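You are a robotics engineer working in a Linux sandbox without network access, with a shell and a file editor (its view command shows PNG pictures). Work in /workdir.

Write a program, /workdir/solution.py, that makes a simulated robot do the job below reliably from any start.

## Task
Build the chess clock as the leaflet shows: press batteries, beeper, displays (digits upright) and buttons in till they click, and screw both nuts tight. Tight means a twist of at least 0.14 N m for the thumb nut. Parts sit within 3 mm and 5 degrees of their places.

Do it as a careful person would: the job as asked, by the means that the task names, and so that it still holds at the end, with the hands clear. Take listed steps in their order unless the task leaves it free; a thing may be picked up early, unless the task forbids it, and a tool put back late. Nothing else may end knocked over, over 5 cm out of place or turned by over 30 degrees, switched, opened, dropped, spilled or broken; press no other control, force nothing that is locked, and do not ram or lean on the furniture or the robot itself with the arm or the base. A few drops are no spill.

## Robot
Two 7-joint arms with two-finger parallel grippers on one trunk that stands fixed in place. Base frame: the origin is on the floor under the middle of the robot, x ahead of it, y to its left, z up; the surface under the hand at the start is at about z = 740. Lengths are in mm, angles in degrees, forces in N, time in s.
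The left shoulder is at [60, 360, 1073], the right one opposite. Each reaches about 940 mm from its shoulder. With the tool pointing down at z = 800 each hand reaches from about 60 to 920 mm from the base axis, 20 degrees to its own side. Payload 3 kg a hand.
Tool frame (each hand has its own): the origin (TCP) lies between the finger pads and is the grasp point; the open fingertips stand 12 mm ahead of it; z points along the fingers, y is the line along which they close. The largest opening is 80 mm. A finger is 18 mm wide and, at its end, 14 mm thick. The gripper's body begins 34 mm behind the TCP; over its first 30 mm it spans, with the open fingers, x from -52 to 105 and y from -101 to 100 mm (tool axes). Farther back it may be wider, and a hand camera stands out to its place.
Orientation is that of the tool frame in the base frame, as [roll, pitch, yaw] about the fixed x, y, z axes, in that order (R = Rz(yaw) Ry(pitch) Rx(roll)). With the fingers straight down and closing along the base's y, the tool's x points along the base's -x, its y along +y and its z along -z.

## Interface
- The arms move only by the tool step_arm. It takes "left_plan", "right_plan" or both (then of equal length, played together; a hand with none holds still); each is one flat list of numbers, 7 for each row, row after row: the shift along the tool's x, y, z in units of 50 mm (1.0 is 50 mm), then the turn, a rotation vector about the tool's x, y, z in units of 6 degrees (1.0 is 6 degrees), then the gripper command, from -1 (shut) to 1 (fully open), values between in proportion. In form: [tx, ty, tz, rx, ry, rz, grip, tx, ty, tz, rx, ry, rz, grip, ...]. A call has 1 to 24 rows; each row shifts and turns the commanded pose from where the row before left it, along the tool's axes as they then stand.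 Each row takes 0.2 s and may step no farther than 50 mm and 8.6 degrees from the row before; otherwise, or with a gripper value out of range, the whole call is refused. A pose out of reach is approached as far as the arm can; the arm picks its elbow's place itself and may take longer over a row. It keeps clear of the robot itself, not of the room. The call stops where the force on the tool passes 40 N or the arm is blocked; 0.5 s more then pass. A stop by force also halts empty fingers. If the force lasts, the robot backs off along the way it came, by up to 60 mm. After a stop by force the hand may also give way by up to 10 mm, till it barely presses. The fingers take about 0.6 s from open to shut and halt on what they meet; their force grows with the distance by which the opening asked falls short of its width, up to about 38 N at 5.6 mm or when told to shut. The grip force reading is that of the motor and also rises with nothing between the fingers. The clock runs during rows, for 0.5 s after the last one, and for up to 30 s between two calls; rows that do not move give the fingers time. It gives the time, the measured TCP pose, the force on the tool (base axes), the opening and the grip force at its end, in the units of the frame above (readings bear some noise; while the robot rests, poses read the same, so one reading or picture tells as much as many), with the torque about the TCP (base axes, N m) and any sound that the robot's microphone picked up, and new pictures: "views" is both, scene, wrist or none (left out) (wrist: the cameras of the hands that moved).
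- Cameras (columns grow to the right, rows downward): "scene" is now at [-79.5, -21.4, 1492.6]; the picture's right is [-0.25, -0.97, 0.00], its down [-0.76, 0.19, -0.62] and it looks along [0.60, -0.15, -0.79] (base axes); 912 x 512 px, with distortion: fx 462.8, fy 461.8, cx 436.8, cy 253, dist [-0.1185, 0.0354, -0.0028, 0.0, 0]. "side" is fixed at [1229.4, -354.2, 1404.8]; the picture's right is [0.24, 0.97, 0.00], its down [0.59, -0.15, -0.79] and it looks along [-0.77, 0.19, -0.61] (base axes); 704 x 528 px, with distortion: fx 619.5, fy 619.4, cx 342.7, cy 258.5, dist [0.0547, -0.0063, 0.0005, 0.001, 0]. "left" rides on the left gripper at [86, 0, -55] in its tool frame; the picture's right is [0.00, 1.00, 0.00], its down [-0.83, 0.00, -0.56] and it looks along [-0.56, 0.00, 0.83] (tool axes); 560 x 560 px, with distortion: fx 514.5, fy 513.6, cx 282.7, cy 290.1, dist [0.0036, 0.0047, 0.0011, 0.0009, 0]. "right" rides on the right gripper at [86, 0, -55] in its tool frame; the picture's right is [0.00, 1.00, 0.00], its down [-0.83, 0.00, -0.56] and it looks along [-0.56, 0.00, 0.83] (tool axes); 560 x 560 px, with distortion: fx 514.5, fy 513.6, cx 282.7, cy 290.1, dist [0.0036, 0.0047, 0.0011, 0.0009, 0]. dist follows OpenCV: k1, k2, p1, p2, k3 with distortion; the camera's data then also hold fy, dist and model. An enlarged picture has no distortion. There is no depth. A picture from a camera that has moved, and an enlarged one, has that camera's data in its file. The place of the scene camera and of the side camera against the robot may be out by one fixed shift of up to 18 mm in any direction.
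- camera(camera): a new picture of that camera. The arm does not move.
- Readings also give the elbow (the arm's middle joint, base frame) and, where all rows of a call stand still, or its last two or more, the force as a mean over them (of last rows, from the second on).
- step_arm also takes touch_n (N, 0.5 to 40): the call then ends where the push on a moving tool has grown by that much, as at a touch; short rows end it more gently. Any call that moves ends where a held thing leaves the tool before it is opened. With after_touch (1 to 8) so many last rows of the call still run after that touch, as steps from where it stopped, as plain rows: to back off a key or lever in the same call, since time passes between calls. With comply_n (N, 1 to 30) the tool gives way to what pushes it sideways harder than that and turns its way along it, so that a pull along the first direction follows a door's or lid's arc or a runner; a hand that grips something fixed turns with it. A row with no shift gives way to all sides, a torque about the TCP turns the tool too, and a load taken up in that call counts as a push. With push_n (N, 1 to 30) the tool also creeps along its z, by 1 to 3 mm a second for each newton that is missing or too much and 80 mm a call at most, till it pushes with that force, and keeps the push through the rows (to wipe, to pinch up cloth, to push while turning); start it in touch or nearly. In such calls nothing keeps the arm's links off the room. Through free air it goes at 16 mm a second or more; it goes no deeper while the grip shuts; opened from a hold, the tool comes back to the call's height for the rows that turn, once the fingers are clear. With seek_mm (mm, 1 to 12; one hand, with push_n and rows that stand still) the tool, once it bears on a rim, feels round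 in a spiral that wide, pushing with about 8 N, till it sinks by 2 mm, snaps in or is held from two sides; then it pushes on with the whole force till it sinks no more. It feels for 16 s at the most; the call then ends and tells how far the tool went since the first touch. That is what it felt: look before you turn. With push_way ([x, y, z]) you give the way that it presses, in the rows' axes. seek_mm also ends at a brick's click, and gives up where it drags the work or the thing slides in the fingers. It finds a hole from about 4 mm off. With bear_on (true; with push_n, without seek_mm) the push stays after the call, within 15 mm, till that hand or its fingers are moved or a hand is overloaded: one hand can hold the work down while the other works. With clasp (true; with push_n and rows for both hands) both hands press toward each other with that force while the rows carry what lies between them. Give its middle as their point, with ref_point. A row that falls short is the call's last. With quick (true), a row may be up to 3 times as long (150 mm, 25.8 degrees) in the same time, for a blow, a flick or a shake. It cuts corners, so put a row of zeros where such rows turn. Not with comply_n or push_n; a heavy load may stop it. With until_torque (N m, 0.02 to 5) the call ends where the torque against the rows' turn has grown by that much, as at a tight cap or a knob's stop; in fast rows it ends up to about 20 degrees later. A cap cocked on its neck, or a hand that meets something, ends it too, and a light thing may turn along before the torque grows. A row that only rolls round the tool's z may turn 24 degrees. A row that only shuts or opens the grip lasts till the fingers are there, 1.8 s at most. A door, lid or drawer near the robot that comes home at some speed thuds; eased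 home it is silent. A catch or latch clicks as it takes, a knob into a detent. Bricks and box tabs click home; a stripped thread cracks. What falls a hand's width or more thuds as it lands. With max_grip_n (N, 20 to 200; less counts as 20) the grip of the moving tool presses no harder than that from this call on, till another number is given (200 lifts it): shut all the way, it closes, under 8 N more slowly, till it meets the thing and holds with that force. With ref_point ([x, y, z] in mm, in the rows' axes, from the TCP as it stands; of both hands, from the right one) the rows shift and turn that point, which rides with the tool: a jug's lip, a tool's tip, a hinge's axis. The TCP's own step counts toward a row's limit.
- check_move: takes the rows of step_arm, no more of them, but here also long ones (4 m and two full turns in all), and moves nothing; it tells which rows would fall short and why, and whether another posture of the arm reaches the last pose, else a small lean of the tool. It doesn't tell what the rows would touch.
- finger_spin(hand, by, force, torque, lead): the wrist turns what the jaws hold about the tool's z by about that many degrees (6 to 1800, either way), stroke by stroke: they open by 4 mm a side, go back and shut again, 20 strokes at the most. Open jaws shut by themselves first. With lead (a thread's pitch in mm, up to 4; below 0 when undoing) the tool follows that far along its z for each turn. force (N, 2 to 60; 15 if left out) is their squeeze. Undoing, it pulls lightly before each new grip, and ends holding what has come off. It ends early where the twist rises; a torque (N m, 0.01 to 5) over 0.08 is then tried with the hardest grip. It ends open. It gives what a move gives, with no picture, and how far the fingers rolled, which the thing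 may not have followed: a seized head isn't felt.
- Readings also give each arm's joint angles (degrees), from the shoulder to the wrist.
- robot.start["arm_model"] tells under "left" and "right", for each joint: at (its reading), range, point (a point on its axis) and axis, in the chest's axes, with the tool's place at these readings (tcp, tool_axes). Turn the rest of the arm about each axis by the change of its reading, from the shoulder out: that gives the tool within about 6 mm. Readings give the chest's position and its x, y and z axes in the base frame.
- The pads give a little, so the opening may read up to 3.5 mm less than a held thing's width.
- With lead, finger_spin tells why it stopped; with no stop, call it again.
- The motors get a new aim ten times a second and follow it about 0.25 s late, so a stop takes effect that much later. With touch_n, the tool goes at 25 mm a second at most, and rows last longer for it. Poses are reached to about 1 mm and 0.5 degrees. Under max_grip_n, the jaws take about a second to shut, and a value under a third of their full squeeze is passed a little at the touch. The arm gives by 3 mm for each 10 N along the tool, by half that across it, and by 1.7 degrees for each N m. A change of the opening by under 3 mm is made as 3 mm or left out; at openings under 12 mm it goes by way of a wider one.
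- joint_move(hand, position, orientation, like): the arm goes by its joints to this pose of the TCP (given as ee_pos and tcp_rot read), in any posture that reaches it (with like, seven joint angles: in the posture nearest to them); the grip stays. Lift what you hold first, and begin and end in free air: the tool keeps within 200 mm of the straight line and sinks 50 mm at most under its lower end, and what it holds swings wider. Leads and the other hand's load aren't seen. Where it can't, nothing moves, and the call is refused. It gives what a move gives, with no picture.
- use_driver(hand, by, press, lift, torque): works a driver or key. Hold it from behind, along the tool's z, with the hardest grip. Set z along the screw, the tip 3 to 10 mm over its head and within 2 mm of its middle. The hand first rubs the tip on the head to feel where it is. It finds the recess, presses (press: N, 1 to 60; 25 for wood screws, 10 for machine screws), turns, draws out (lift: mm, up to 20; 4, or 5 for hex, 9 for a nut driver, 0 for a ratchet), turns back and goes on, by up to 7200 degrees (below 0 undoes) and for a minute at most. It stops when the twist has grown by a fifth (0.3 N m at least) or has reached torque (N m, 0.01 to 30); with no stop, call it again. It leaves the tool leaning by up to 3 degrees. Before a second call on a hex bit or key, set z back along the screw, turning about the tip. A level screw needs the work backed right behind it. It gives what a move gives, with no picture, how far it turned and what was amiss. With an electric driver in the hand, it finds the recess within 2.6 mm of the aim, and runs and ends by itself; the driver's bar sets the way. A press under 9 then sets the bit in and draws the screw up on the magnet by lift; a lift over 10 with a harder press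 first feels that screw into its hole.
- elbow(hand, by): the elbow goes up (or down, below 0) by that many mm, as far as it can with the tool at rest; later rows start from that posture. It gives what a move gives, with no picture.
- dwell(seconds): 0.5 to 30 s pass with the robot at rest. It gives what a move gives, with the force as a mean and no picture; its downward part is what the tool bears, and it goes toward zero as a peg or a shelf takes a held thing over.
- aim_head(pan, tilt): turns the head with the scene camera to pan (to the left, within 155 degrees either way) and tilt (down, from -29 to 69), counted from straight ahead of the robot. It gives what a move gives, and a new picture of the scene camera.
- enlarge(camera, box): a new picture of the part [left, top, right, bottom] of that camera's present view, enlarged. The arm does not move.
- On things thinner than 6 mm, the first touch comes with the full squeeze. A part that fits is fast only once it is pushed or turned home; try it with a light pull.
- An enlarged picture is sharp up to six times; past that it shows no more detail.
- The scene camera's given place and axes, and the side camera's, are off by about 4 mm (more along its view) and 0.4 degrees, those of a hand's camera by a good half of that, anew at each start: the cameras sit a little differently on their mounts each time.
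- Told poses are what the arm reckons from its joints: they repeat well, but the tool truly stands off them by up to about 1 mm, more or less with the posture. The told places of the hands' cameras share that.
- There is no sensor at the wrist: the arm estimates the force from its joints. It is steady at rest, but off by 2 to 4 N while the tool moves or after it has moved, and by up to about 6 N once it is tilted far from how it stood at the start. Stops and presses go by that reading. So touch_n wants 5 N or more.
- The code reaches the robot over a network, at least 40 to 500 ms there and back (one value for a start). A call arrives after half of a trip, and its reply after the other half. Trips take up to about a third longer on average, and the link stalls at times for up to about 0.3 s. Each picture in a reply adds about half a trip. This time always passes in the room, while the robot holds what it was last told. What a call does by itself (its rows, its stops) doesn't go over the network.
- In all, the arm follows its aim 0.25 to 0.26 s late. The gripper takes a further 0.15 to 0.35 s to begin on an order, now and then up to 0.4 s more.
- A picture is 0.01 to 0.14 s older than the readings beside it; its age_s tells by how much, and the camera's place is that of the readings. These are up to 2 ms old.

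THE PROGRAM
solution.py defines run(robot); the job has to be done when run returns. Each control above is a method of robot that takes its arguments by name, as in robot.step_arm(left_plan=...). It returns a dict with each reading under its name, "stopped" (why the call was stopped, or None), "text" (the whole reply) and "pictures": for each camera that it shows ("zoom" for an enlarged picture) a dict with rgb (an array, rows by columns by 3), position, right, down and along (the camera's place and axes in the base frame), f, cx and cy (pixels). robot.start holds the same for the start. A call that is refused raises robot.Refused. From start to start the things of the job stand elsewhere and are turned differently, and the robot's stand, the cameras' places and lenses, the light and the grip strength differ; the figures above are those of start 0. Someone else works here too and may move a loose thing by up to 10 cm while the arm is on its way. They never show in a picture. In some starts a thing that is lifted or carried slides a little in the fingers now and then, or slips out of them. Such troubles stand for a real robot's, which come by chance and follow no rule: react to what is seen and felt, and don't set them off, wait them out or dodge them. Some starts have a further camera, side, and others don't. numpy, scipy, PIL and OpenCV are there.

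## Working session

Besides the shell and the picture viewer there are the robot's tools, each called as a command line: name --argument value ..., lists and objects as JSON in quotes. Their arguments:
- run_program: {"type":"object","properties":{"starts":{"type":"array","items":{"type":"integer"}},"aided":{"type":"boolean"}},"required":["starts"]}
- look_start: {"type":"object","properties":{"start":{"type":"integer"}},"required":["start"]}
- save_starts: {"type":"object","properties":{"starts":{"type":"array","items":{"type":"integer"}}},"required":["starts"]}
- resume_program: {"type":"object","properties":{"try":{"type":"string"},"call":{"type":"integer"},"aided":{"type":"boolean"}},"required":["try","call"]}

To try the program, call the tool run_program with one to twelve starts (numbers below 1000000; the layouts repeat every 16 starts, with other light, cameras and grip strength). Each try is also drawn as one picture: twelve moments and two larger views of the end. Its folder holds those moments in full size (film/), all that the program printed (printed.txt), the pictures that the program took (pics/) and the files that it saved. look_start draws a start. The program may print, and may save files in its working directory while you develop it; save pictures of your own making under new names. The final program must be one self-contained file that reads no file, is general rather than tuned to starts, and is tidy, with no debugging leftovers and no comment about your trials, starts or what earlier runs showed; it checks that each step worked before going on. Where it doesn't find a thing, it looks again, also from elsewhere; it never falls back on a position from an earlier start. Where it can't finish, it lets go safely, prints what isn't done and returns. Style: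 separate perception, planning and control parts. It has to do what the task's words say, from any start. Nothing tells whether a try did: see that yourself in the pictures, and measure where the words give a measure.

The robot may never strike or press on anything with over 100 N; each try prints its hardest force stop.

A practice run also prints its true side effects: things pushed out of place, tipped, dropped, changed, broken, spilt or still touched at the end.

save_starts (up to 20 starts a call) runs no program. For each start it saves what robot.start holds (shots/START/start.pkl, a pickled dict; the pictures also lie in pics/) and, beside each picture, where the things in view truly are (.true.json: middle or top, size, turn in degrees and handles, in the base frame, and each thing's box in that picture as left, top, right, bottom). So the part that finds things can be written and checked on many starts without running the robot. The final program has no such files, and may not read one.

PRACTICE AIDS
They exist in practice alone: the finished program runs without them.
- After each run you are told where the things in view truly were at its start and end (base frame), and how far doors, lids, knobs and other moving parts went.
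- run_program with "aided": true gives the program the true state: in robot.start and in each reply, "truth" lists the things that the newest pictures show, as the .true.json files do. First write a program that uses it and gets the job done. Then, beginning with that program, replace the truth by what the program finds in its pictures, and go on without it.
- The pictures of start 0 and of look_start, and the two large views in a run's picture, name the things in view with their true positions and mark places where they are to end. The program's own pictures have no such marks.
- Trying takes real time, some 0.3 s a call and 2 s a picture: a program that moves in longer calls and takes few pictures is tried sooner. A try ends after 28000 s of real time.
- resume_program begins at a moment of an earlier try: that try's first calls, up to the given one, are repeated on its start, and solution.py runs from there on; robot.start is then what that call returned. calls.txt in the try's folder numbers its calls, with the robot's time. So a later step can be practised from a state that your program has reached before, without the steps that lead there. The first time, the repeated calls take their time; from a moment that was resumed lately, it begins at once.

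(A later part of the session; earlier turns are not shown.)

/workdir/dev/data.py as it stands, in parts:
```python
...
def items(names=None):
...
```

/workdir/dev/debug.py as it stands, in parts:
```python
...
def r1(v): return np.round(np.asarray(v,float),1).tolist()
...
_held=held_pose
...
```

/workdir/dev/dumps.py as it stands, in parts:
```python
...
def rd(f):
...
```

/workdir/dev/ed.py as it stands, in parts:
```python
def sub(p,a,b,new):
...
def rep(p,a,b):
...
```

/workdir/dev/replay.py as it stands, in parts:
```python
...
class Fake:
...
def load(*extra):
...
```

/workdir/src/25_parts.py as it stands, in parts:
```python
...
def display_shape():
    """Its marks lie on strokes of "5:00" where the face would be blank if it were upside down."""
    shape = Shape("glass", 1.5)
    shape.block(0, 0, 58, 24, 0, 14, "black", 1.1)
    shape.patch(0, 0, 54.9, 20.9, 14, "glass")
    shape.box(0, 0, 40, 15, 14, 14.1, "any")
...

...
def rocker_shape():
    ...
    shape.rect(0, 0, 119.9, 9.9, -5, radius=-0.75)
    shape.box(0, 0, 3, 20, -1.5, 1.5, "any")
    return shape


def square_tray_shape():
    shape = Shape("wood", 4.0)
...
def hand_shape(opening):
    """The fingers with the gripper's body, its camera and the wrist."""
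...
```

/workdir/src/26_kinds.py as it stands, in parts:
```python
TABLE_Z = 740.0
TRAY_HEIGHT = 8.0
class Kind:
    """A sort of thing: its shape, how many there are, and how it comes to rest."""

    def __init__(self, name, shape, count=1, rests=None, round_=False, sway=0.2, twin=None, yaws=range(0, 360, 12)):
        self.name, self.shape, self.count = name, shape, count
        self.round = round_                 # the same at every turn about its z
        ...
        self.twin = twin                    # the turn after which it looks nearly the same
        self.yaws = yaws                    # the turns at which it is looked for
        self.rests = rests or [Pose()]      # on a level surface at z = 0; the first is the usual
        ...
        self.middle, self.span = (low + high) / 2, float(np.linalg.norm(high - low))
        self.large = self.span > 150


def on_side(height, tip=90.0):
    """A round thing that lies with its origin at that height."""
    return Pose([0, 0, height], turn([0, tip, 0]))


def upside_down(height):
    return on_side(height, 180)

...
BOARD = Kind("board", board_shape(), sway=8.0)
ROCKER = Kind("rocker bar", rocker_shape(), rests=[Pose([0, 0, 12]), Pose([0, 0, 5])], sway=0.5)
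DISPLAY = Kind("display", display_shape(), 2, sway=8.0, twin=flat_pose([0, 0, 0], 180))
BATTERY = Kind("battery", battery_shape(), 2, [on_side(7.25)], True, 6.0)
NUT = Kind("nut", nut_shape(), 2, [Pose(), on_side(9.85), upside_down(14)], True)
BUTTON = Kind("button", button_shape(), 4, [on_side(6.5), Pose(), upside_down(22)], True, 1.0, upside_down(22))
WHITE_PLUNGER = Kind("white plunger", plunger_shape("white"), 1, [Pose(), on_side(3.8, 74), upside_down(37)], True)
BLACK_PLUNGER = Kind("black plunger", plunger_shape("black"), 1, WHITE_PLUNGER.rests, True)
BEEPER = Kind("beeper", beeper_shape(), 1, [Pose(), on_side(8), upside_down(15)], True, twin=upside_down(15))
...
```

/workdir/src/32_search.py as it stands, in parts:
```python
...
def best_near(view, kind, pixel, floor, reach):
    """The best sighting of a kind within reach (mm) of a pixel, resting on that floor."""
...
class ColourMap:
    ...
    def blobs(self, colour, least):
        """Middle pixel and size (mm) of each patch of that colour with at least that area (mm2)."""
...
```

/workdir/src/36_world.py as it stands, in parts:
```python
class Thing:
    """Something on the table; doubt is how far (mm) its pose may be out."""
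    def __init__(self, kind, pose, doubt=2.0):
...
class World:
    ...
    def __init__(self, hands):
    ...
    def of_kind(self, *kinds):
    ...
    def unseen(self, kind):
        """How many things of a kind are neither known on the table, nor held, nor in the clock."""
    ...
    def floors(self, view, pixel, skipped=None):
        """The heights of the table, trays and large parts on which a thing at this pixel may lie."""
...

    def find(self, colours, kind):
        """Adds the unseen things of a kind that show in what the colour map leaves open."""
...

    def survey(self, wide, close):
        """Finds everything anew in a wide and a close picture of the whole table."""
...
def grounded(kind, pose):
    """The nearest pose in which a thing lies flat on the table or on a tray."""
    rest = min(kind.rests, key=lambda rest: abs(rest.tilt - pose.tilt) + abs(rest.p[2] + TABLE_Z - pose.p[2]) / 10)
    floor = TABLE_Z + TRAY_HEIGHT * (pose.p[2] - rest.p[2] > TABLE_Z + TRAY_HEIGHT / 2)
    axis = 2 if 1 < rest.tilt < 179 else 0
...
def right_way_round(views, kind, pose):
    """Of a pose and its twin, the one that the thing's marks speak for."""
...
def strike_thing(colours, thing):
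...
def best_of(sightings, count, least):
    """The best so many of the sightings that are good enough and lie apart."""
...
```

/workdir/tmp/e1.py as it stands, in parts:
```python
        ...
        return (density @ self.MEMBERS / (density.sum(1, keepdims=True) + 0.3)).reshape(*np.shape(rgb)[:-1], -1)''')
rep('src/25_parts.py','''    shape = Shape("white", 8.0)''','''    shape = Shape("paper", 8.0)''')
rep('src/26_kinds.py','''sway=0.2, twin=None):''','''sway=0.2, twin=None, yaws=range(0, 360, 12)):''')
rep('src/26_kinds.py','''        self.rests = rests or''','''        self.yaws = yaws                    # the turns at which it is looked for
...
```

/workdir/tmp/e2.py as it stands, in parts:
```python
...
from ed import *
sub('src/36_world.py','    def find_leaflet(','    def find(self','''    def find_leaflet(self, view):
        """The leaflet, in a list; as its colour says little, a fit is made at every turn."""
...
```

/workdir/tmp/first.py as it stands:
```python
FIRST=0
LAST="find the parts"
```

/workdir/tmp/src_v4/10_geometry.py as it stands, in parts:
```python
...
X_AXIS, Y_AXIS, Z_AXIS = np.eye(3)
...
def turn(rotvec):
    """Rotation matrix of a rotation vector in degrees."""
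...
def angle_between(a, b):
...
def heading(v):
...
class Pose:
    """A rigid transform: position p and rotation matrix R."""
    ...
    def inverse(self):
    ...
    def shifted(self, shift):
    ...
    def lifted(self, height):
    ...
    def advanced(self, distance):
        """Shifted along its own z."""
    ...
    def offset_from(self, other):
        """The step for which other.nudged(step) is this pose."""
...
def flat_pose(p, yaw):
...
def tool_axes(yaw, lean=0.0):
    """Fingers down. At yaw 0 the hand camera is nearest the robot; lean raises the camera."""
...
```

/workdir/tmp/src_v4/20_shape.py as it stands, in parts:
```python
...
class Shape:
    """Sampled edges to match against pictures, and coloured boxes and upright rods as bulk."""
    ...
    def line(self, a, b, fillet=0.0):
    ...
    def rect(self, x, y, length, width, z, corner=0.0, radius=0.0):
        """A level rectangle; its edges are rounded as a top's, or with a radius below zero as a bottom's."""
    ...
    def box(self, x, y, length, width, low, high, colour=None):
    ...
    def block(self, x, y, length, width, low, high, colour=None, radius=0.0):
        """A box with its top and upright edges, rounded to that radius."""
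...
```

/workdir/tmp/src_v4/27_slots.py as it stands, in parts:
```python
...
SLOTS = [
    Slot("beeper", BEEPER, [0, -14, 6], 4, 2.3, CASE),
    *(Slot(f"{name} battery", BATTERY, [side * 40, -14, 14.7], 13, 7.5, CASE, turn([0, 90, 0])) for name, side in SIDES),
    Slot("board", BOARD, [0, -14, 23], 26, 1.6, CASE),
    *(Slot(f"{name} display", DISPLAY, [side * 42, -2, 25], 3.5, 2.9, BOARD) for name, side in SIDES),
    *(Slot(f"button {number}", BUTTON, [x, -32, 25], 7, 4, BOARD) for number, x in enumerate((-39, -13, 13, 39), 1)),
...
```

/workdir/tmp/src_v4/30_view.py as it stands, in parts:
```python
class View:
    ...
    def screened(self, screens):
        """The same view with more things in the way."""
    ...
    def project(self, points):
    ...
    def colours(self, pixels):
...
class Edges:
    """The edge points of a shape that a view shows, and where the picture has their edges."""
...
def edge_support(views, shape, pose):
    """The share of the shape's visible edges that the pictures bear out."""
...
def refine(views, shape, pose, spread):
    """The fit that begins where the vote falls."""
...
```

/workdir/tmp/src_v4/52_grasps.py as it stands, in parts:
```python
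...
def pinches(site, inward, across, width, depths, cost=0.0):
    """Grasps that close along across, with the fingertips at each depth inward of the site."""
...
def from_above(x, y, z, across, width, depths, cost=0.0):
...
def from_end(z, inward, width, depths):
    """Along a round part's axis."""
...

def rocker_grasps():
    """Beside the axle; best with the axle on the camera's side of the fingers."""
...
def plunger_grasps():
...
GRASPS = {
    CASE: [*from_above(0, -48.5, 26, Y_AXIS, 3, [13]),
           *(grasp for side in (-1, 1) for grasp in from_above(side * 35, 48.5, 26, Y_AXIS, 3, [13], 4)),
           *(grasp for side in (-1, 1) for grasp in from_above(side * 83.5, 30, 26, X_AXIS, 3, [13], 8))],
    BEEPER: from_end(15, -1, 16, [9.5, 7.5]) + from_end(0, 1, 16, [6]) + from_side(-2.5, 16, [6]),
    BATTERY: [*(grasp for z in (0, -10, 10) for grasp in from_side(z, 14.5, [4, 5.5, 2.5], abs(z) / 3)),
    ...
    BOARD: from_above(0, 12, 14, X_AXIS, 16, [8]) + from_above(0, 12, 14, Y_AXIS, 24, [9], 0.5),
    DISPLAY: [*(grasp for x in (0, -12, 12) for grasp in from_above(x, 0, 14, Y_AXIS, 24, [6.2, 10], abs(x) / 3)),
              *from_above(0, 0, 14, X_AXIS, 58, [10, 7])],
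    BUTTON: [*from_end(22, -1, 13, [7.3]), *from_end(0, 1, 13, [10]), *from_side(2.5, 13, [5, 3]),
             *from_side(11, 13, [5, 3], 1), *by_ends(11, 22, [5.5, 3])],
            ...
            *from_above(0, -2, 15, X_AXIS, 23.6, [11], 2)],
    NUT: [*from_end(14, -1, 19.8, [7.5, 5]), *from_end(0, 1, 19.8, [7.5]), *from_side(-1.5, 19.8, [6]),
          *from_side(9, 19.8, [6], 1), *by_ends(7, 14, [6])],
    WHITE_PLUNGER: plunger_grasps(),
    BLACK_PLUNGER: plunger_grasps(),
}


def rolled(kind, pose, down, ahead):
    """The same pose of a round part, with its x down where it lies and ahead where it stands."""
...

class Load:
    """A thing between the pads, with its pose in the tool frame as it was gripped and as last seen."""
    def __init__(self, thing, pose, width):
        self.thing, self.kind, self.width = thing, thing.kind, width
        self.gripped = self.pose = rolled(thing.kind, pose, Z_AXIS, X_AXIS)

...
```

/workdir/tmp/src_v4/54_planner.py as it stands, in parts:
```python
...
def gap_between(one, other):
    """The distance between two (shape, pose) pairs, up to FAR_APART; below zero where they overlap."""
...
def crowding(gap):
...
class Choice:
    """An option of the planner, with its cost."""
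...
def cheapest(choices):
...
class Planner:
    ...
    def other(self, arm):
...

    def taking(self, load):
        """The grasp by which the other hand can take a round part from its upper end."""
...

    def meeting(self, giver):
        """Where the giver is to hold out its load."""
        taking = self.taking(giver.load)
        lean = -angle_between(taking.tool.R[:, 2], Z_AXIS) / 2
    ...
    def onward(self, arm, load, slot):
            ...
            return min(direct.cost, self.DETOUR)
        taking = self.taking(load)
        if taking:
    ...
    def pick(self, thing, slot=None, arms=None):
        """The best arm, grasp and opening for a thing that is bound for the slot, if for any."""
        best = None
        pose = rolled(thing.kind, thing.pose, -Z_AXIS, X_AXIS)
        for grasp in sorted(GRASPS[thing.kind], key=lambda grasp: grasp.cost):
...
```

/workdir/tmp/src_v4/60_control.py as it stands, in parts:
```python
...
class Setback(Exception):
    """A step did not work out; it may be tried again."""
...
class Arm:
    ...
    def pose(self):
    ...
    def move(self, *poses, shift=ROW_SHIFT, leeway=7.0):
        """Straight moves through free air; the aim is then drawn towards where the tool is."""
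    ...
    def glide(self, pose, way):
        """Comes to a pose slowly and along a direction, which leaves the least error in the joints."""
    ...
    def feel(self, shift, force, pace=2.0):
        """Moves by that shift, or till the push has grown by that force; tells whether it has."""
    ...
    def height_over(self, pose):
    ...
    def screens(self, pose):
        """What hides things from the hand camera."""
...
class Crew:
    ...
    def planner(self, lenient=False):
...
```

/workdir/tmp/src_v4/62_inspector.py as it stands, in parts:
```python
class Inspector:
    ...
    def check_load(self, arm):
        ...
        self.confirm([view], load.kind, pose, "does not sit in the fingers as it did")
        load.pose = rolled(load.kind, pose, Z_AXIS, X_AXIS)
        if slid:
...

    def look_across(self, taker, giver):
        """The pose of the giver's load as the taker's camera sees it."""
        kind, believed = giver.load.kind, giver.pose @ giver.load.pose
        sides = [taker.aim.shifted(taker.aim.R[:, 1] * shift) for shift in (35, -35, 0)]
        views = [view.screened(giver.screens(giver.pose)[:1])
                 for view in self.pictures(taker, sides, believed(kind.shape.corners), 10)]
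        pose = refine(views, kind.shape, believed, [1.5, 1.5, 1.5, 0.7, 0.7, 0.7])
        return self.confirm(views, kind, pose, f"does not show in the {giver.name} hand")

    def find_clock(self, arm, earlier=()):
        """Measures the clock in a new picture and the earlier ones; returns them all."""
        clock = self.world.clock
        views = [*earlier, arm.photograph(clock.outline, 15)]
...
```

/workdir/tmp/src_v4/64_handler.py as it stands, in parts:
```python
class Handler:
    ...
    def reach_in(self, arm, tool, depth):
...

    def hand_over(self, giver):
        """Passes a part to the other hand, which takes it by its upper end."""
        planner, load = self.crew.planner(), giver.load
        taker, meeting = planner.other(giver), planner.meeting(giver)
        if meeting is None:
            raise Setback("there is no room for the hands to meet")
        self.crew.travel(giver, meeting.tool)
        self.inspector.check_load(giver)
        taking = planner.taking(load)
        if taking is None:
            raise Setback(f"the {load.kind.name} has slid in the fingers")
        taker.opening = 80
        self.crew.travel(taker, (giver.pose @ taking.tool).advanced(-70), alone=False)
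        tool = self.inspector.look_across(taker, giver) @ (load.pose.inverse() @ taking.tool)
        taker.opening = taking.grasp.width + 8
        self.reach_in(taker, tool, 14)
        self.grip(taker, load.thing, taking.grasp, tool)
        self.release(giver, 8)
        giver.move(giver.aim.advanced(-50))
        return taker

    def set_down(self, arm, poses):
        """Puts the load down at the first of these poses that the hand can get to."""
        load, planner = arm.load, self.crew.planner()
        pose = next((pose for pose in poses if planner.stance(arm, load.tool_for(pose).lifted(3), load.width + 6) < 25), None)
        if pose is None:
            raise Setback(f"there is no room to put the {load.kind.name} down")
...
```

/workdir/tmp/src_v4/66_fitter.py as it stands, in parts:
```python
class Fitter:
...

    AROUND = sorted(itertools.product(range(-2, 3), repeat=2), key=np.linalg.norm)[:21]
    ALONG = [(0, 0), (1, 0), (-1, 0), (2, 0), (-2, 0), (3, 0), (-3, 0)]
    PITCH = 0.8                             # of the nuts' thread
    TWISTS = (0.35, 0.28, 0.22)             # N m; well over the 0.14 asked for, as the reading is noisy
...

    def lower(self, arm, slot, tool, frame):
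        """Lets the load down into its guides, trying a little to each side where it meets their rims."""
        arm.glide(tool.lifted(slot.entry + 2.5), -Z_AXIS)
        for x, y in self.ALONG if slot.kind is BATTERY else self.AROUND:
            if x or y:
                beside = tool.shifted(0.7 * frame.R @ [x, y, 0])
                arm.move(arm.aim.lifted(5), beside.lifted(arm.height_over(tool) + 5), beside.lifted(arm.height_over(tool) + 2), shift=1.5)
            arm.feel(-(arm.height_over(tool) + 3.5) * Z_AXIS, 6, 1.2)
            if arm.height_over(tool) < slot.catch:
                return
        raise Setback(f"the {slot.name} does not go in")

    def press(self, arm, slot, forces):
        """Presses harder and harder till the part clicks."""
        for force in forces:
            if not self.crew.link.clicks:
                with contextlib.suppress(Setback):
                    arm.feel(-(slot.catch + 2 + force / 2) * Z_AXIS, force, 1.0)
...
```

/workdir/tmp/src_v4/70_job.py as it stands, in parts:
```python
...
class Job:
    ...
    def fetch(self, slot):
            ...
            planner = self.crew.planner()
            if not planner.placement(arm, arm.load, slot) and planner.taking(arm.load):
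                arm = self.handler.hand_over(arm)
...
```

View /workdir/tmp/a.png

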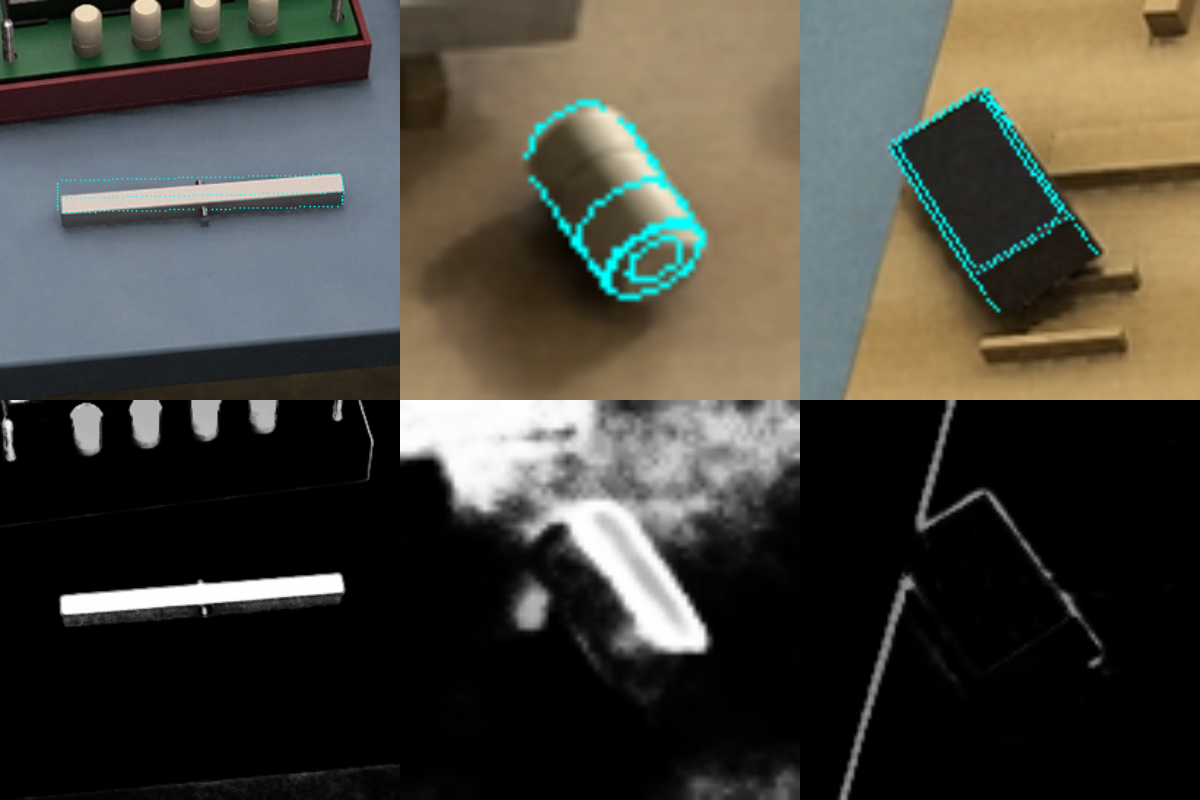

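```bash
cd /workdir && cat src/10_geometry.py | sed -n 1,105p | grep -n "def \|\"\"\"" | head -40; grep -n "def tool_axes" -A5 src/10_geometry.py; cat tmp/t1.py | head -30; cat > tmp/e3.py <<'E'
import sys; sys.path.insert(0,'dev')
from ed import *
rep('src/25_parts.py','''    shape = Shape("glass", 1.5)
    shape.block(0, 0, 58, 24, 0, 14, "black", 1.1)
''','''    shape = Shape("black", 1.5)
    shape.block(0, 0, 58, 24, 0, 14, radius=1.1)
    shape.rect(0, 0, 58, 24, 0, radius=-1.1)
''')
rep('src/25_parts.py','''    shape.box(0, 0, 3, 20, -1.5, 1.5, "any")
''','''    shape.box(0, 0, 3, 20, -1.5, 1.5, "any")
    shape.spacing = 0.6
    for x, z, side in itertools.product((-1.5, 1.5), (-1.5, 1.5), (-1, 1)):
        shape.line([x, side * 5, z], [x, side * 10, z], [-x, 0, -z])
''')
rep('src/26_kinds.py','''    def __init__(self, name, shape, count=1, rests=None, round_=False, sway=0.2, twin=None, yaws=range(0, 360, 12)):
''','''    def __init__(self, name, shape, count=1, rests=None, round_=False, sway=0.2, twin=None, face=None,
                 yaws=range(0, 360, 12)):
''')
rep('src/26_kinds.py','''        self.yaws = yaws ''','''        self.colours = [colour for colour in (face, shape.colour) if colour]
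        self.yaws = yaws ''')
rep('src/26_kinds.py','''        self.large = self.span > 150

''','''        self.large = self.span > 150

    def rolled(self, pose, down=-Z_AXIS):
        """The same pose; a round thing has its x down in it where it lies, and along x where it stands."""
        if not self.round:
            return pose
        towards = down if abs(pose.R[:, 2] @ down) < 0.7 else X_AXIS
        return Pose(pose.p, pose.R @ turn([0, 0, heading(towards @ pose.R)]))

''')
rep('src/26_kinds.py','''DISPLAY = Kind("display", display_shape(), 2, sway=8.0, twin=flat_pose([0, 0, 0], 180))
''','''ON_EDGE = [Pose([0, 0, 12], turn([roll, 0, 0])) for roll in (-90, 90)]
DISPLAY = Kind("display", display_shape(), 2, [Pose(), upside_down(14), *ON_EDGE], sway=8.0,
               twin=flat_pose([0, 0, 0], 180), face="glass")
''')
sub('src/52_grasps.py','def rolled(','class Load','')
rep('src/52_grasps.py','rolled(thing.kind, pose, Z_AXIS, X_AXIS)','thing.kind.rolled(pose, Z_AXIS)')
rep('src/54_planner.py','rolled(thing.kind, thing.pose, -Z_AXIS, X_AXIS)','thing.kind.rolled(thing.pose)')
rep('src/64_handler.py','rolled(thing.kind, thing.pose, -Z_AXIS, X_AXIS)','thing.kind.rolled(thing.pose)')
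rep('src/62_inspector.py','rolled(load.kind, pose, Z_AXIS, X_AXIS)','load.kind.rolled(pose, Z_AXIS)')
rep('src/36_world.py','''    rest = min(kind.rests, key=lambda rest: abs(rest.tilt - pose.tilt) + abs(rest.p[2] + TABLE_Z - pose.p[2]) / 10)
''','''    upward, height = kind.rolled(pose).R[2], pose.p[2] - TABLE_Z
    rest = min(kind.rests, key=lambda rest: angle_between(rest.R[2], upward) + abs(rest.p[2] - height) / 10)
''')
rep('src/36_world.py','''(pose.p[2] - rest.p[2] > TABLE_Z + TRAY_HEIGHT / 2)''','''(height - rest.p[2] > TRAY_HEIGHT / 2)''')
sub('src/36_world.py','    def find(self','    def survey(','''    def sightings(self, colours, kind, colour):
        """The best sightings of a kind at each patch of that colour."""
        least_area = 0.06 * kind.span ** 2 / (1 + 2 * (kind is ROCKER))
        for pixel, size in colours.blobs(colour, least_area):
            reach = max(0.3 * kind.span, min(size / 2, kind.span) - 0.2 * kind.span)
            for floor in self.floors(colours.view, pixel):
                yield best_near(colours.view, kind, pixel, floor, reach)

    def find(self, colours, kind):
        """Adds the unseen things of a kind that show in what the colour map leaves open."""
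        for colour in kind.colours:
            sightings = self.sightings(colours, kind, colour) if self.unseen(kind) > 0 else ()
            for found in best_of(sightings, self.unseen(kind), self.LEAST_SCORE - 0.1 * kind.large):
                thing = self.clock if kind is self.clock.kind else Thing(kind, found.pose)
                thing.pose, thing.doubt = found.pose, 2.0
                self.things.append(thing)
                strike_thing(colours, thing)

''')
rep('src/52_grasps.py','''def rocker_grasps():''','''def display_grasps():
    """From the front; and, for one that has fallen over, from the back and from either edge."""
    grasps = from_above(0, 0, 14, X_AXIS, 58, [10, 7]) + pinches([0, 0, 0], Z_AXIS, X_AXIS, 58, [9], 2)
    grasps += from_above(0, 0, 14, Y_AXIS, 24, [6.2, 10])
    for side in (-1, 1):
        grasps += from_above(side * 12, 0, 14, Y_AXIS, 24, [6.2, 10], 4)
        grasps += pinches([side * 15, 0, 0], Z_AXIS, Y_AXIS, 24, [10, 7])
        grasps += pinches([0, side * 12, 3], -side * Y_AXIS, X_AXIS, 58, [14])
        grasps += pinches([0, side * 12, 7], -side * Y_AXIS, Z_AXIS, 14, [10])
    return grasps


def rocker_grasps():''')
sub('src/52_grasps.py','    DISPLAY: [','    BUTTON: [','    DISPLAY: display_grasps(),\n')
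rep('src/52_grasps.py','from_end(14, -1, 19.8, [7.5, 5])','from_end(14, -1, 19.8, [7.5, 5, 4])')
sub('src/54_planner.py','    def taking(','    def meeting(','''    def taking(self, giver, load):
        """The grasp by which the other hand can take a part from its top, with its camera up or ahead."""
        top, options = load.pose.R[:, 2], []
        if load.kind not in TURNABLE or top[0] > 0.3 or top[2] < -0.3:
            return None
        for grasp in GRASPS[load.kind]:
            tool = load.pose @ grasp.pose
            crosswise = not load.kind.round and SIGN * giver.side * tool.R[1, 0] > 0.99
            if grasp.pose.R[2, 2] < -0.999 and (tool.R[1, 1] < -0.99 or crosswise):
                gap = gap_between((hand_shape(load.width), Pose()), (hand_shape(grasp.width + 8 * crosswise), tool))
                options.append(Choice(grasp.cost + crowding(gap - 0.5), grasp=grasp, tool=tool))
        return cheapest(options)

''')
rep('src/54_planner.py','self.taking(giver.load)','self.taking(giver, giver.load)')
rep('src/54_planner.py','self.taking(load)','self.taking(arm, load)')
rep('src/70_job.py','planner.taking(arm.load)','planner.taking(arm, arm.load)')
rep('src/64_handler.py','planner.taking(load)','planner.taking(giver, load)')
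rep('src/52_grasps.py','''    BLACK_PLUNGER: plunger_grasps(),
}
''','''    BLACK_PLUNGER: plunger_grasps(),
}
TURNABLE = (BEEPER, DISPLAY, BUTTON, NUT, WHITE_PLUNGER, BLACK_PLUNGER)      # by passing from hand to hand
SIGN = 1
''')
E
python3 tmp/e3.py; dev/mk.sh dev/debug.py tmp/first.py; python3 -c "import solution"
```

```text
8:def unit(v):
13:def turn(rotvec):
14:    """Rotation matrix of a rotation vector in degrees."""
18:def turn_of(rot):
19:    """Rotation vector, in degrees, of a rotation matrix."""
23:def angle_between(a, b):
27:def wrap(angle, period=360.0):
31:def heading(v):
35:def level(angle):
36:    """Horizontal unit vector with the given heading."""
40:def shortest_turn(a, b):
41:    """The smallest rotation that takes direction a to direction b."""
49:    """A rigid transform: position p and rotation matrix R."""
51:    def __init__(self, p=(0, 0, 0), rot=None):
55:    def __matmul__(self, other):
58:    def __call__(self, points):
61:    def __repr__(self):
64:    def inverse(self):
67:    def shifted(self, shift):
70:    def lifted(self, height):
73:    def advanced(self, distance):
74:        """Shifted along its own z."""
77:    def nudged(self, step):
78:        """Shifted by step[:3] and turned about its own origin by step[3:] (outer axes)."""
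81:    def offset_from(self, other):
82:        """The step for which other.nudged(step) is this pose."""
85:    def towards(self, other, share):
89:    def yaw(self):
93:    def tilt(self):
97:def flat_pose(p, yaw):
101:def tool_axes(yaw, lean=0.0):
102:    """Fingers down. At yaw 0 the hand camera is nearest the robot; lean raises the camera."""
101:def tool_axes(yaw, lean=0.0):
102-    """Fingers down. At yaw 0 the hand camera is nearest the robot; lean raises the camera."""
103-    return turn([0, 0, yaw]) @ np.diag([-1.0, 1.0, -1.0]) @ turn([0, lean, 0])
104-
105-
import sys; sys.path.insert(0,'/workdir/dev')
from replay import *
import numpy as np
g=load(); globals().update(g)
run_='/workdir/runs/031_start0'
g['STATE']=pickle.load(open(glob.glob(run_+'/s*_button_3.pkl')[0],'rb'))
job=Job(Fake(run_)); W=job.world
b=W.of_kind(BUTTON)[0]; print(b.pose)
for xy in ((380,-335),(360,-360),(400,300),(390,-100)):
  for yaw in (0,45,90):
    rest=[r for r in BUTTON.rests if 80<r.tilt<100][0]
    b.pose=flat_pose([*xy,740],yaw)@rest
    P=job.crew.planner(); pk=P.pick(b,SLOTS[9])
    if not pk: print(xy,yaw,'none'); continue
    out=[]
    for backs in ((150,120,90),(65,80,100)):
        L=P.lookout(pk.arm,pk.tool,backs); out.append(L and (round(angle_between(L.R[:,2],pk.tool.R[:,2])),round(np.linalg.norm(L.p-pk.tool.p))))
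    print(xy,yaw,pk.arm.name,round(pk.cost),out)
```

```bash
cd /workdir && cat > tmp/t1.py <<'E'
import sys; sys.path.insert(0,'/workdir/dev')
from replay import *
import numpy as np
g=load(); globals().update(g)
run_='/workdir/runs/031_start0'
g['STATE']=pickle.load(open(glob.glob(run_+'/s*_board.pkl')[0],'rb'))
job=Job(Fake(run_)); W=job.world
b=W.of_kind(DISPLAY)[0]; slot=SLOTS[4]
for sign in (1,-1):
  g['SIGN']=sign
  for ri,xy,yaw in [(1,(560,420),10),(1,(480,-520),70),(2,(560,420),10),(2,(560,420),130),(3,(480,-520),70),(3,(480,-520),250)]:
    if sign<0 and ri==1: continue
    b.pose=flat_pose([*xy,740],yaw)@DISPLAY.rests[ri]
    P=job.crew.planner(); t=time.time(); pk=P.pick(b,slot); t=time.time()-t
    if not pk: print(xy,yaw,'none'); continue
    arm=pk.arm; arm.load=Load(b,pk.grasp.pose.inverse(),pk.grasp.width); tk=P.taking(arm,arm.load); m=tk and P.meeting(arm)
    print(sign,ri,xy,yaw,arm.name,round(pk.cost),pk.grasp.width,'taking',tk and (round(tk.cost,1),tk.grasp.width,round(angle_between(tk.tool.R[:,2],Z_AXIS))),'meet',m and (round(m.cost,1),m.tool.p),'%.1fs'%t)
    arm.load=None
E
python3 tmp/t1.py
```

```text
1 1 (560, 420) 10 left 9 58 taking (0.0, 24, 180) meet None 0.4s
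1 1 (480, -520) 70 right 22 24 taking (np.float64(0.3), 58, 180) meet None 0.2s
1 2 (560, 420) 10 left 15 58 taking (np.float64(0.3), 24, 102) meet (24.6, array([620.,   0., 870.])) 0.1s
1 2 (560, 420) 130 left 10 58 taking (np.float64(0.3), 24, 102) meet (24.6, array([620.,   0., 870.])) 0.1s
1 3 (480, -520) 70 right 27 58 taking (np.float64(0.3), 24, 102) meet (24.6, array([620.,   0., 870.])) 0.1s
1 3 (480, -520) 250 right 27 58 taking (np.float64(0.3), 24, 102) meet (24.6, array([620.,   0., 870.])) 0.1s
-1 2 (560, 420) 10 left 19 58 taking (np.float64(0.3), 24, 102) meet (10.4, array([620.,   0., 870.])) 0.0s
-1 2 (560, 420) 130 left 14 58 taking (np.float64(0.3), 24, 102) meet (10.4, array([620.,   0., 870.])) 0.0s
-1 3 (480, -520) 70 right 19 58 taking (np.float64(0.3), 24, 102) meet (10.4, array([620.,   0., 870.])) 0.1s
-1 3 (480, -520) 250 right 20 58 taking (np.float64(0.3), 24, 102) meet (10.4, array([620.,   0., 870.])) 0.1s
```

```bash
cd /workdir && sed -n 1,90p src/50_kin.py | grep -n "def effort" -A16; cat > tmp/t6.py <<'E'
import sys; sys.path.insert(0,'/workdir/dev')
from replay import *
import numpy as np
g=load(); globals().update(g)
run_='/workdir/runs/031_start0'
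g['STATE']=pickle.load(open(glob.glob(run_+'/s*_board.pkl')[0],'rb'))
job=Job(Fake(run_)); W=job.world; P=job.crew.planner(); arm=job.crew.arms[0]
for lean in (-45,-60,-70,-78,-90):
  for h in (130,170,240,320):
    print(lean,h,[[round(min(P.reach(arm,Pose([x,0,740+h],tool_axes(-90,lean)@turn([0,0,roll]))),99)) for x in (420,500,560,620)] for roll in (0,90,-90,180)])
E
python3 tmp/t6.py; grep -l handover runs/03[12]*/notes.txt | wc -l; grep -h -A1 "grip.*\(nut\|beeper\|plunger\|button\)" runs/0[23]*/notes.txt | grep -B1 handover | grep grip | awk '{print $4,$5,$(NF-9),$(NF-7)}' | cut -c1-40 | sed 's/[0-9]*\.[0-9] /w /' | sort | uniq -c | sort -rn | head -5
```

```text
82:    def effort(self, target):
83-        """The cost of reaching a tool pose; endless where it is out of reach."""
84-        key = tuple(np.round(np.r_[target.p / 4, target.R[:, 1:].ravel() * 20]).astype(int))
85-        if key not in self.efforts:
86-            joints = self.posture(target)
87-            self.efforts[key] = np.inf if joints is None else self.strain(joints) / 10
88-        return self.efforts[key]
89-
90-
-45 130 [[3, 3, 3, 2], [6, 10, 9, 8], [3, 3, 2, 2], [3, 3, 3, 2]]
-45 170 [[3, 3, 2, 2], [7, 11, 9, 7], [3, 3, 2, 2], [3, 3, 3, 2]]
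-45 240 [[3, 2, 2, 2], [11, 9, 6, 5], [3, 2, 2, 2], [3, 3, 2, 2]]
-45 320 [[2, 2, 2, 2], [4, 4, 4, 3], [2, 2, 2, 2], [3, 2, 2, 2]]
-60 130 [[4, 3, 3, 3], [99, 7, 11, 10], [3, 3, 3, 3], [4, 3, 3, 3]]
-60 170 [[4, 3, 3, 3], [7, 7, 11, 10], [3, 3, 3, 3], [3, 3, 3, 3]]
-60 240 [[3, 3, 3, 3], [13, 13, 12, 10], [3, 3, 3, 2], [3, 3, 3, 3]]
-60 320 [[3, 3, 3, 2], [11, 13, 12, 8], [3, 3, 2, 2], [3, 3, 3, 3]]
-70 130 [[4, 3, 3, 3], [8, 10, 10, 11], [4, 3, 3, 3], [4, 3, 3, 3]]
-70 170 [[4, 3, 3, 3], [8, 10, 10, 11], [3, 3, 3, 3], [4, 3, 3, 3]]
-70 240 [[4, 3, 3, 3], [14, 9, 12, 11], [3, 3, 3, 3], [3, 3, 3, 3]]
-70 320 [[3, 3, 3, 3], [13, 12, 13, 11], [3, 3, 3, 3], [3, 3, 3, 3]]
-78 130 [[4, 3, 3, 3], [10, 12, 12, 14], [4, 3, 3, 3], [4, 3, 3, 3]]
-78 170 [[4, 3, 3, 3], [10, 11, 11, 13], [4, 3, 3, 3], [4, 3, 3, 3]]
-78 240 [[4, 3, 3, 3], [16, 12, 11, 12], [3, 3, 3, 3], [4, 3, 3, 3]]
-78 320 [[4, 3, 3, 3], [14, 99, 13, 12], [3, 3, 3, 3], [3, 3, 3, 3]]
-90 130 [[4, 4, 3, 3], [99, 99, 99, 99], [4, 3, 3, 3], [4, 3, 3, 3]]
-90 170 [[4, 4, 3, 3], [99, 99, 99, 99], [4, 3, 3, 3], [4, 3, 3, 3]]
-90 240 [[4, 4, 3, 3], [99, 16, 16, 15], [4, 3, 3, 3], [4, 3, 3, 3]]
-90 320 [[4, 4, 3, 3], [18, 99, 13, 13], [4, 3, 3, 3], [4, 3, 3, 3]]
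15
      2 button w [3.0, 6.9]
      2 button w [2.6, 8.6]
      2 button w [2.6, 6.9]
      2 button w [2.6, 6.8]
      2 button w [2.5, 8.4]
```

```bash
cd /workdir && cat > tmp/e4.py <<'E'
import sys; sys.path.insert(0,'dev')
from ed import *
rep('src/52_grasps.py','SIGN = 1\n','')
rep('src/54_planner.py','SIGN * giver.side * tool.R[1, 0] > 0.99','giver.side * tool.R[1, 0] < -0.99')
rep('src/54_planner.py','''with its camera up or ahead."""''','''in a posture that its wrist allows."""''')
sub('src/62_inspector.py','    def look_across(','    def find_clock(','''    def look_across(self, taker, giver):
        """The pose of the giver's load as the taker's camera sees it, which also reads a display's face."""
        load, believed = giver.load, giver.pose @ giver.load.pose
        sides = [taker.aim.shifted(taker.aim.R[:, 1] * shift) for shift in (35, -35, 0)]
        views = [view.screened(giver.screens(giver.pose)[:1])
                 for view in self.pictures(taker, sides, believed(load.kind.shape.corners), 10)]
        pose = refine(views, load.kind.shape, believed, [1.5, 1.5, 1.5, 0.7, 0.7, 0.7])
        if load.kind is DISPLAY and right_way_round(views, DISPLAY, pose).R[:, 0] @ pose.R[:, 0] < 0:
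            load.gripped, load.pose, pose = (turned @ DISPLAY.twin for turned in (load.gripped, load.pose, pose))
        return self.confirm(views, load.kind, pose, f"does not show in the {giver.name} hand")

''')
sub('src/64_handler.py','    def hand_over(','    def set_down(','''    def hand_over(self, giver):
        """Passes a part to the other hand, which takes it from its top."""
        planner, load = self.crew.planner(), giver.load
        taker, meeting = planner.other(giver), planner.meeting(giver)
        if meeting is None:
            raise Setback("there is no room for the hands to meet")
        self.crew.travel(giver, meeting.tool)
        self.inspector.check_load(giver)
        taker.opening = 80
        self.crew.travel(taker, (giver.pose @ self.taking(giver).tool).advanced(-70), alone=False)
        seen = self.inspector.look_across(taker, giver)
        grasp = self.taking(giver).grasp
        taker.opening = grasp.width + 8
        self.reach_in(taker, seen @ grasp.pose, 14)
        self.grip(taker, load.thing, grasp, seen @ grasp.pose)
        self.release(giver, 8)
        giver.move(giver.aim.advanced(-50))
        return taker

    def taking(self, giver):
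        taking = self.crew.planner().taking(giver, giver.load)
        if taking is None:
            raise Setback(f"the {giver.load.kind.name} has slid in the fingers")
        return taking

''')
sub('src/66_fitter.py','    def lower(','    def press(','''    def lower(self, arm, slot, tool, frame):
        """Lets the load down into its guides; where it meets their rims, it tries round the deepest spot so far."""
        spots, deepest, least = list(self.ALONG if slot.kind is BATTERY else self.AROUND), (0, 0), np.inf
        arm.glide(tool.lifted(slot.entry + 2.5), -Z_AXIS)
        for attempt in range(min(len(spots), self.TRIES)):
            spot = spots.pop(int(np.linalg.norm(np.subtract(spots, deepest), axis=1).argmin()))
            if attempt:
                beside = tool.shifted(0.7 * frame.R @ [*spot, 0]).lifted(arm.height_over(tool))
                arm.move(arm.aim.lifted(5), beside.lifted(5), beside.lifted(2), shift=1.5)
            arm.feel(-(arm.height_over(tool) + 3.5) * Z_AXIS, 6, 1.2)
            if arm.height_over(tool) < slot.catch:
                return
            if arm.height_over(tool) < least - 1.5:
                deepest, least = spot, arm.height_over(tool)
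        raise Setback(f"the {slot.name} does not go in")

''')
rep('src/66_fitter.py','''    AROUND = sorted(itertools.product(range(-2, 3), repeat=2), key=np.linalg.norm)[:21]
''','''    AROUND = list(itertools.product(range(-4, 5), repeat=2))
''')
rep('src/66_fitter.py','''    PITCH = 0.8 ''','''    TRIES = 21
    PITCH = 0.8 ''')
E
python3 tmp/e4.py; dev/mk.sh dev/debug.py tmp/first.py; sed -i 's/for sign in (1,-1)/for sign in (1,)/' tmp/t1.py; python3 tmp/t1.py
cat > tmp/t7.py <<'E'
import sys; sys.path.insert(0,'/workdir/dev')
from dumps import *
# held rocker / display: new fit against the old
for pat in ('03[12]*/d*_h.pkl',):
  out={}
  for f in sorted(glob.glob('/workdir/runs/'+pat)):
    k=pickle.load(open(f,'rb'))['kind']
    if k not in('rocker bar','display'): continue
    d=rd(f); P,slid=_held(d['views'][0],d['K'].shape,d['before'])
    out.setdefault(k,[]).append(np.r_[P.offset_from(d['before']),P.offset_from(d['pose']),slid,edge_support(d['views'],d['K'].shape,P)])
    if 'start37' in f and k=='rocker bar': print(f[-25:],r1(P.offset_from(d['before'])),slid)
  for k,v in out.items():
    v=np.array(v); print(k,len(v),'vs before: med',r1(np.median(v[:,:6],0)),'sd',np.round(v[:,:6].std(0),2),'\n  vs old mean',np.round(v[:,6:12].mean(0),2),'sd',np.round(v[:,6:12].std(0),2),'slid',v[:,12].sum(),'sup',np.round(np.percentile(v[:,13],[0,10,50]),2))
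E
sed -i 's/_held(/g["_held"](/' tmp/t7.py; python3 tmp/t7.py
```

```text
1 1 (560, 420) 10 left 10 58 taking (0.0, 24, 180) meet (13.7, array([620.,   0., 910.])) 0.4s
1 1 (480, -520) 70 right 22 24 taking (np.float64(0.3), 58, 180) meet (13.7, array([620.,   0., 910.])) 0.2s
1 2 (560, 420) 10 left 19 58 taking (np.float64(0.3), 24, 102) meet (10.4, array([620.,   0., 870.])) 0.1s
1 2 (560, 420) 130 left 14 58 taking (np.float64(0.3), 24, 102) meet (10.4, array([620.,   0., 870.])) 0.1s
1 3 (480, -520) 70 right 19 58 taking (np.float64(0.3), 24, 102) meet (10.4, array([620.,   0., 870.])) 0.1s
1 3 (480, -520) 250 right 20 58 taking (np.float64(0.3), 24, 102) meet (10.4, array([620.,   0., 870.])) 0.1s
s/032_start37/d0513_h.pkl [0.6, -0.2, -0.2, 0.0, 1.1, -0.0] False
s/032_start37/d0516_h.pkl [2.5, -0.0, -2.2, -0.0, 0.2, -0.1] True
s/032_start37/d0566_h.pkl [1.5, 0.1, 0.6, -0.1, -0.7, 0.1] False
s/032_start37/d0615_h.pkl [3.6, 0.2, -0.1, -0.0, 0.3, 0.0] True
s/032_start37/d0618_h.pkl [1.1, 0.1, -0.0, -0.0, 0.4, 0.1] False
display 69 vs before: med [0.1, 0.0, 0.2, -0.0, 0.1, 0.0] sd [0.4  0.16 0.62 0.06 0.78 0.18] 
  vs old mean [ 0.13  0.01 -0.04  0.   -0.02 -0.01] sd [0.27 0.08 0.3  0.03 0.45 0.09] slid 5.0 sup [0.62 0.67 0.73]
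rocker bar 33 vs before: med [0.7, 0.0, -0.2, -0.0, 0.5, 0.0] sd [1.22 0.15 0.59 0.04 1.09 0.07] 
  vs old mean [ 0.31 -0.    0.07 -0.01  0.06  0.  ] sd [0.95 0.01 0.17 0.03 0.2  0.02] slid 6.0 sup [0.63 0.78 0.89]
```

```bash
cd /workdir && cat > tmp/t7.py <<'E'
import sys; sys.path.insert(0,'/workdir/dev')
from dumps import *
out={}; items=[]
for f in sorted(glob.glob('/workdir/runs/03[12]*/d*_h.pkl')):
    k=pickle.load(open(f,'rb'))['kind']
    if k not in('rocker bar','display'): continue
    d=rd(f); P,slid=g['_held'](d['views'][0],d['K'].shape,d['before'])
    out.setdefault(k,[]).append(np.r_[P.offset_from(d['before']),d['pose'].offset_from(d['before'])])
    if k=='rocker bar' and len(out[k])%4==1:
        v=d['views'][0]; u=v.project(P.p).astype(int); im=np.clip(v.rgb[...,::-1]*1.4,0,255).astype('u1'); Z=4
        im=cv2.resize(np.pad(im,((99,99),(99,99),(0,0)))[u[1]+99-30:u[1]+99+30,u[0]+99-80:u[0]+99+80],None,fx=Z,fy=Z,interpolation=cv2.INTER_CUBIC)
        for p in Edges(v,d['K'].shape,P).pixels: cv2.circle(im,tuple(((p-u+[80.5,30.5])*Z).astype(int).tolist()),1,(255,255,0),-1)
        items.append(cv2.putText(im,str(r1(P.offset_from(d['before']))),(3,14),0,.5,(0,255,0)))
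for k,v in out.items():
    v=np.array(v); mad=lambda a:np.round(1.48*np.median(abs(a-np.median(a,0)),0),2)
    print(k,'new',np.round(np.median(v[:,:6],0),2),mad(v[:,:6]),'\n   old',np.round(np.median(v[:,6:],0),2),mad(v[:,6:]))
cv2.imwrite('tmp/a.png',np.vstack([np.hstack(items[i:i+2]) for i in range(0,8,2)]))
E
python3 tmp/t7.py
```

```text
display new [ 0.06  0.05  0.2  -0.01  0.09  0.03] [0.29 0.13 0.28 0.06 0.57 0.13] 
   old [-0.04  0.02  0.18 -0.02  0.1   0.04] [0.34 0.18 0.28 0.07 0.38 0.13]
rocker bar new [ 0.71  0.03 -0.15 -0.    0.49  0.02] [0.84 0.17 0.2  0.04 0.38 0.06] 
   old [ 0.14  0.02 -0.25  0.    0.37  0.01] [0.25 0.19 0.17 0.01 0.45 0.06]
```

View /workdir/tmp/a.png

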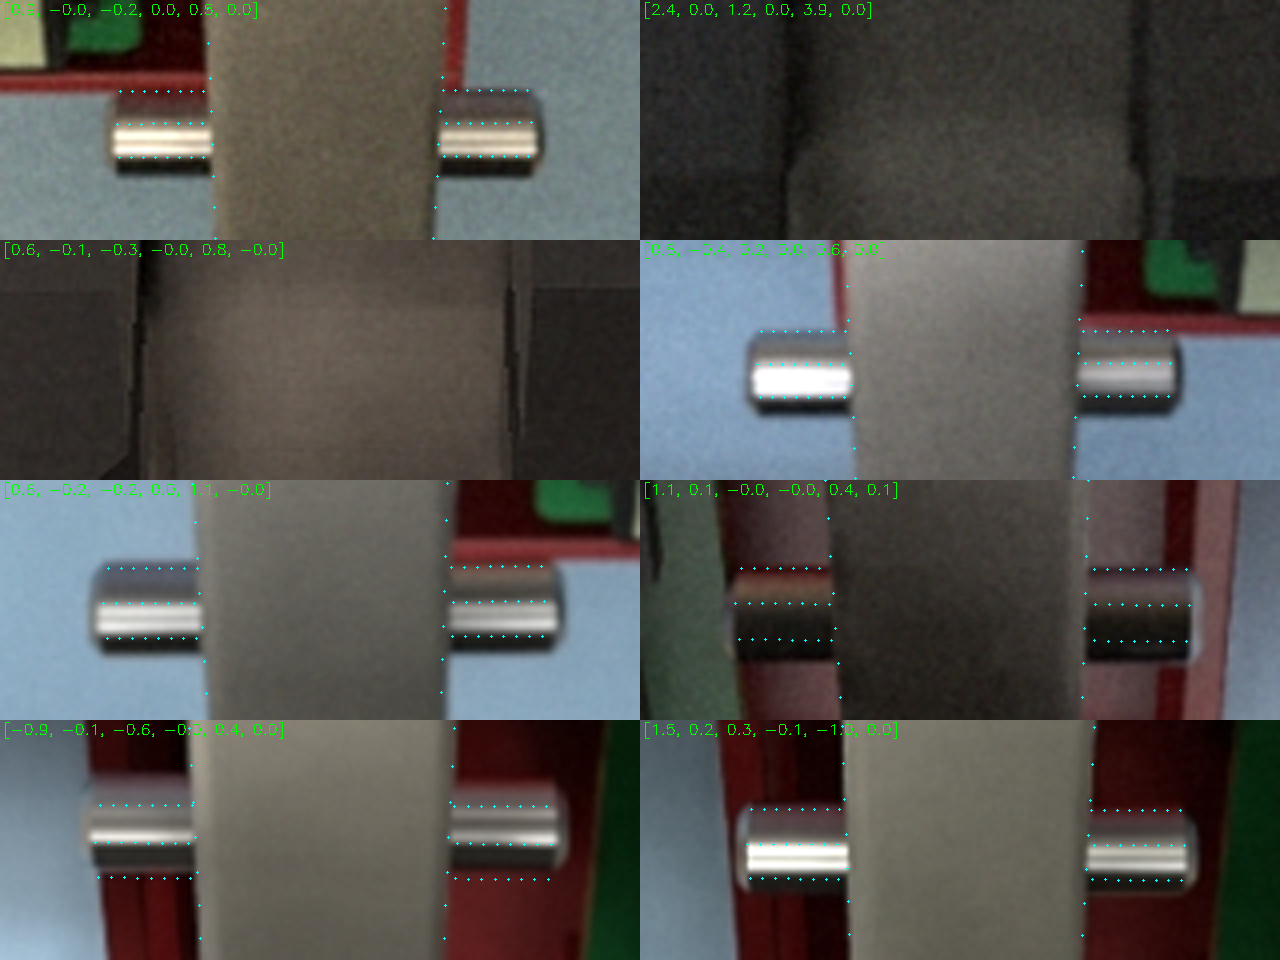

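```bash
cd /workdir && python3 - <<'E'
import sys; sys.path.insert(0,'dev')
from ed import *
rep('src/25_parts.py','shape.box(0, 0, 3, 20, -1.5, 1.5, "any")','shape.box(0, 0, 4, 20, -2, 2, "any")')
rep('src/25_parts.py','itertools.product((-1.5, 1.5), (-1.5, 1.5), (-1, 1))','itertools.product((-2, 2), (-2, 2), (-1, 1))')
rep('src/25_parts.py','[x, side * 10, z], [-x, 0, -z]','[x, side * 9.5, z], [-x, 0, -z]')
E
dev/mk.sh dev/debug.py tmp/first.py; sed -i 's/len(out\[k\])%4==1/len(out[k])%3==1 and P.p[0]>0/' tmp/t7.py; python3 tmp/t7.py
```

```text
display new [ 0.06  0.05  0.2  -0.01  0.09  0.03] [0.29 0.13 0.28 0.06 0.57 0.13] 
   old [-0.04  0.02  0.18 -0.02  0.1   0.04] [0.34 0.18 0.28 0.07 0.38 0.13]
rocker bar new [ 0.62  0.04 -0.21  0.01  0.43  0.02] [0.31 0.18 0.3  0.04 0.46 0.06] 
   old [ 0.14  0.02 -0.25  0.    0.37  0.01] [0.25 0.19 0.17 0.01 0.45 0.06]
```

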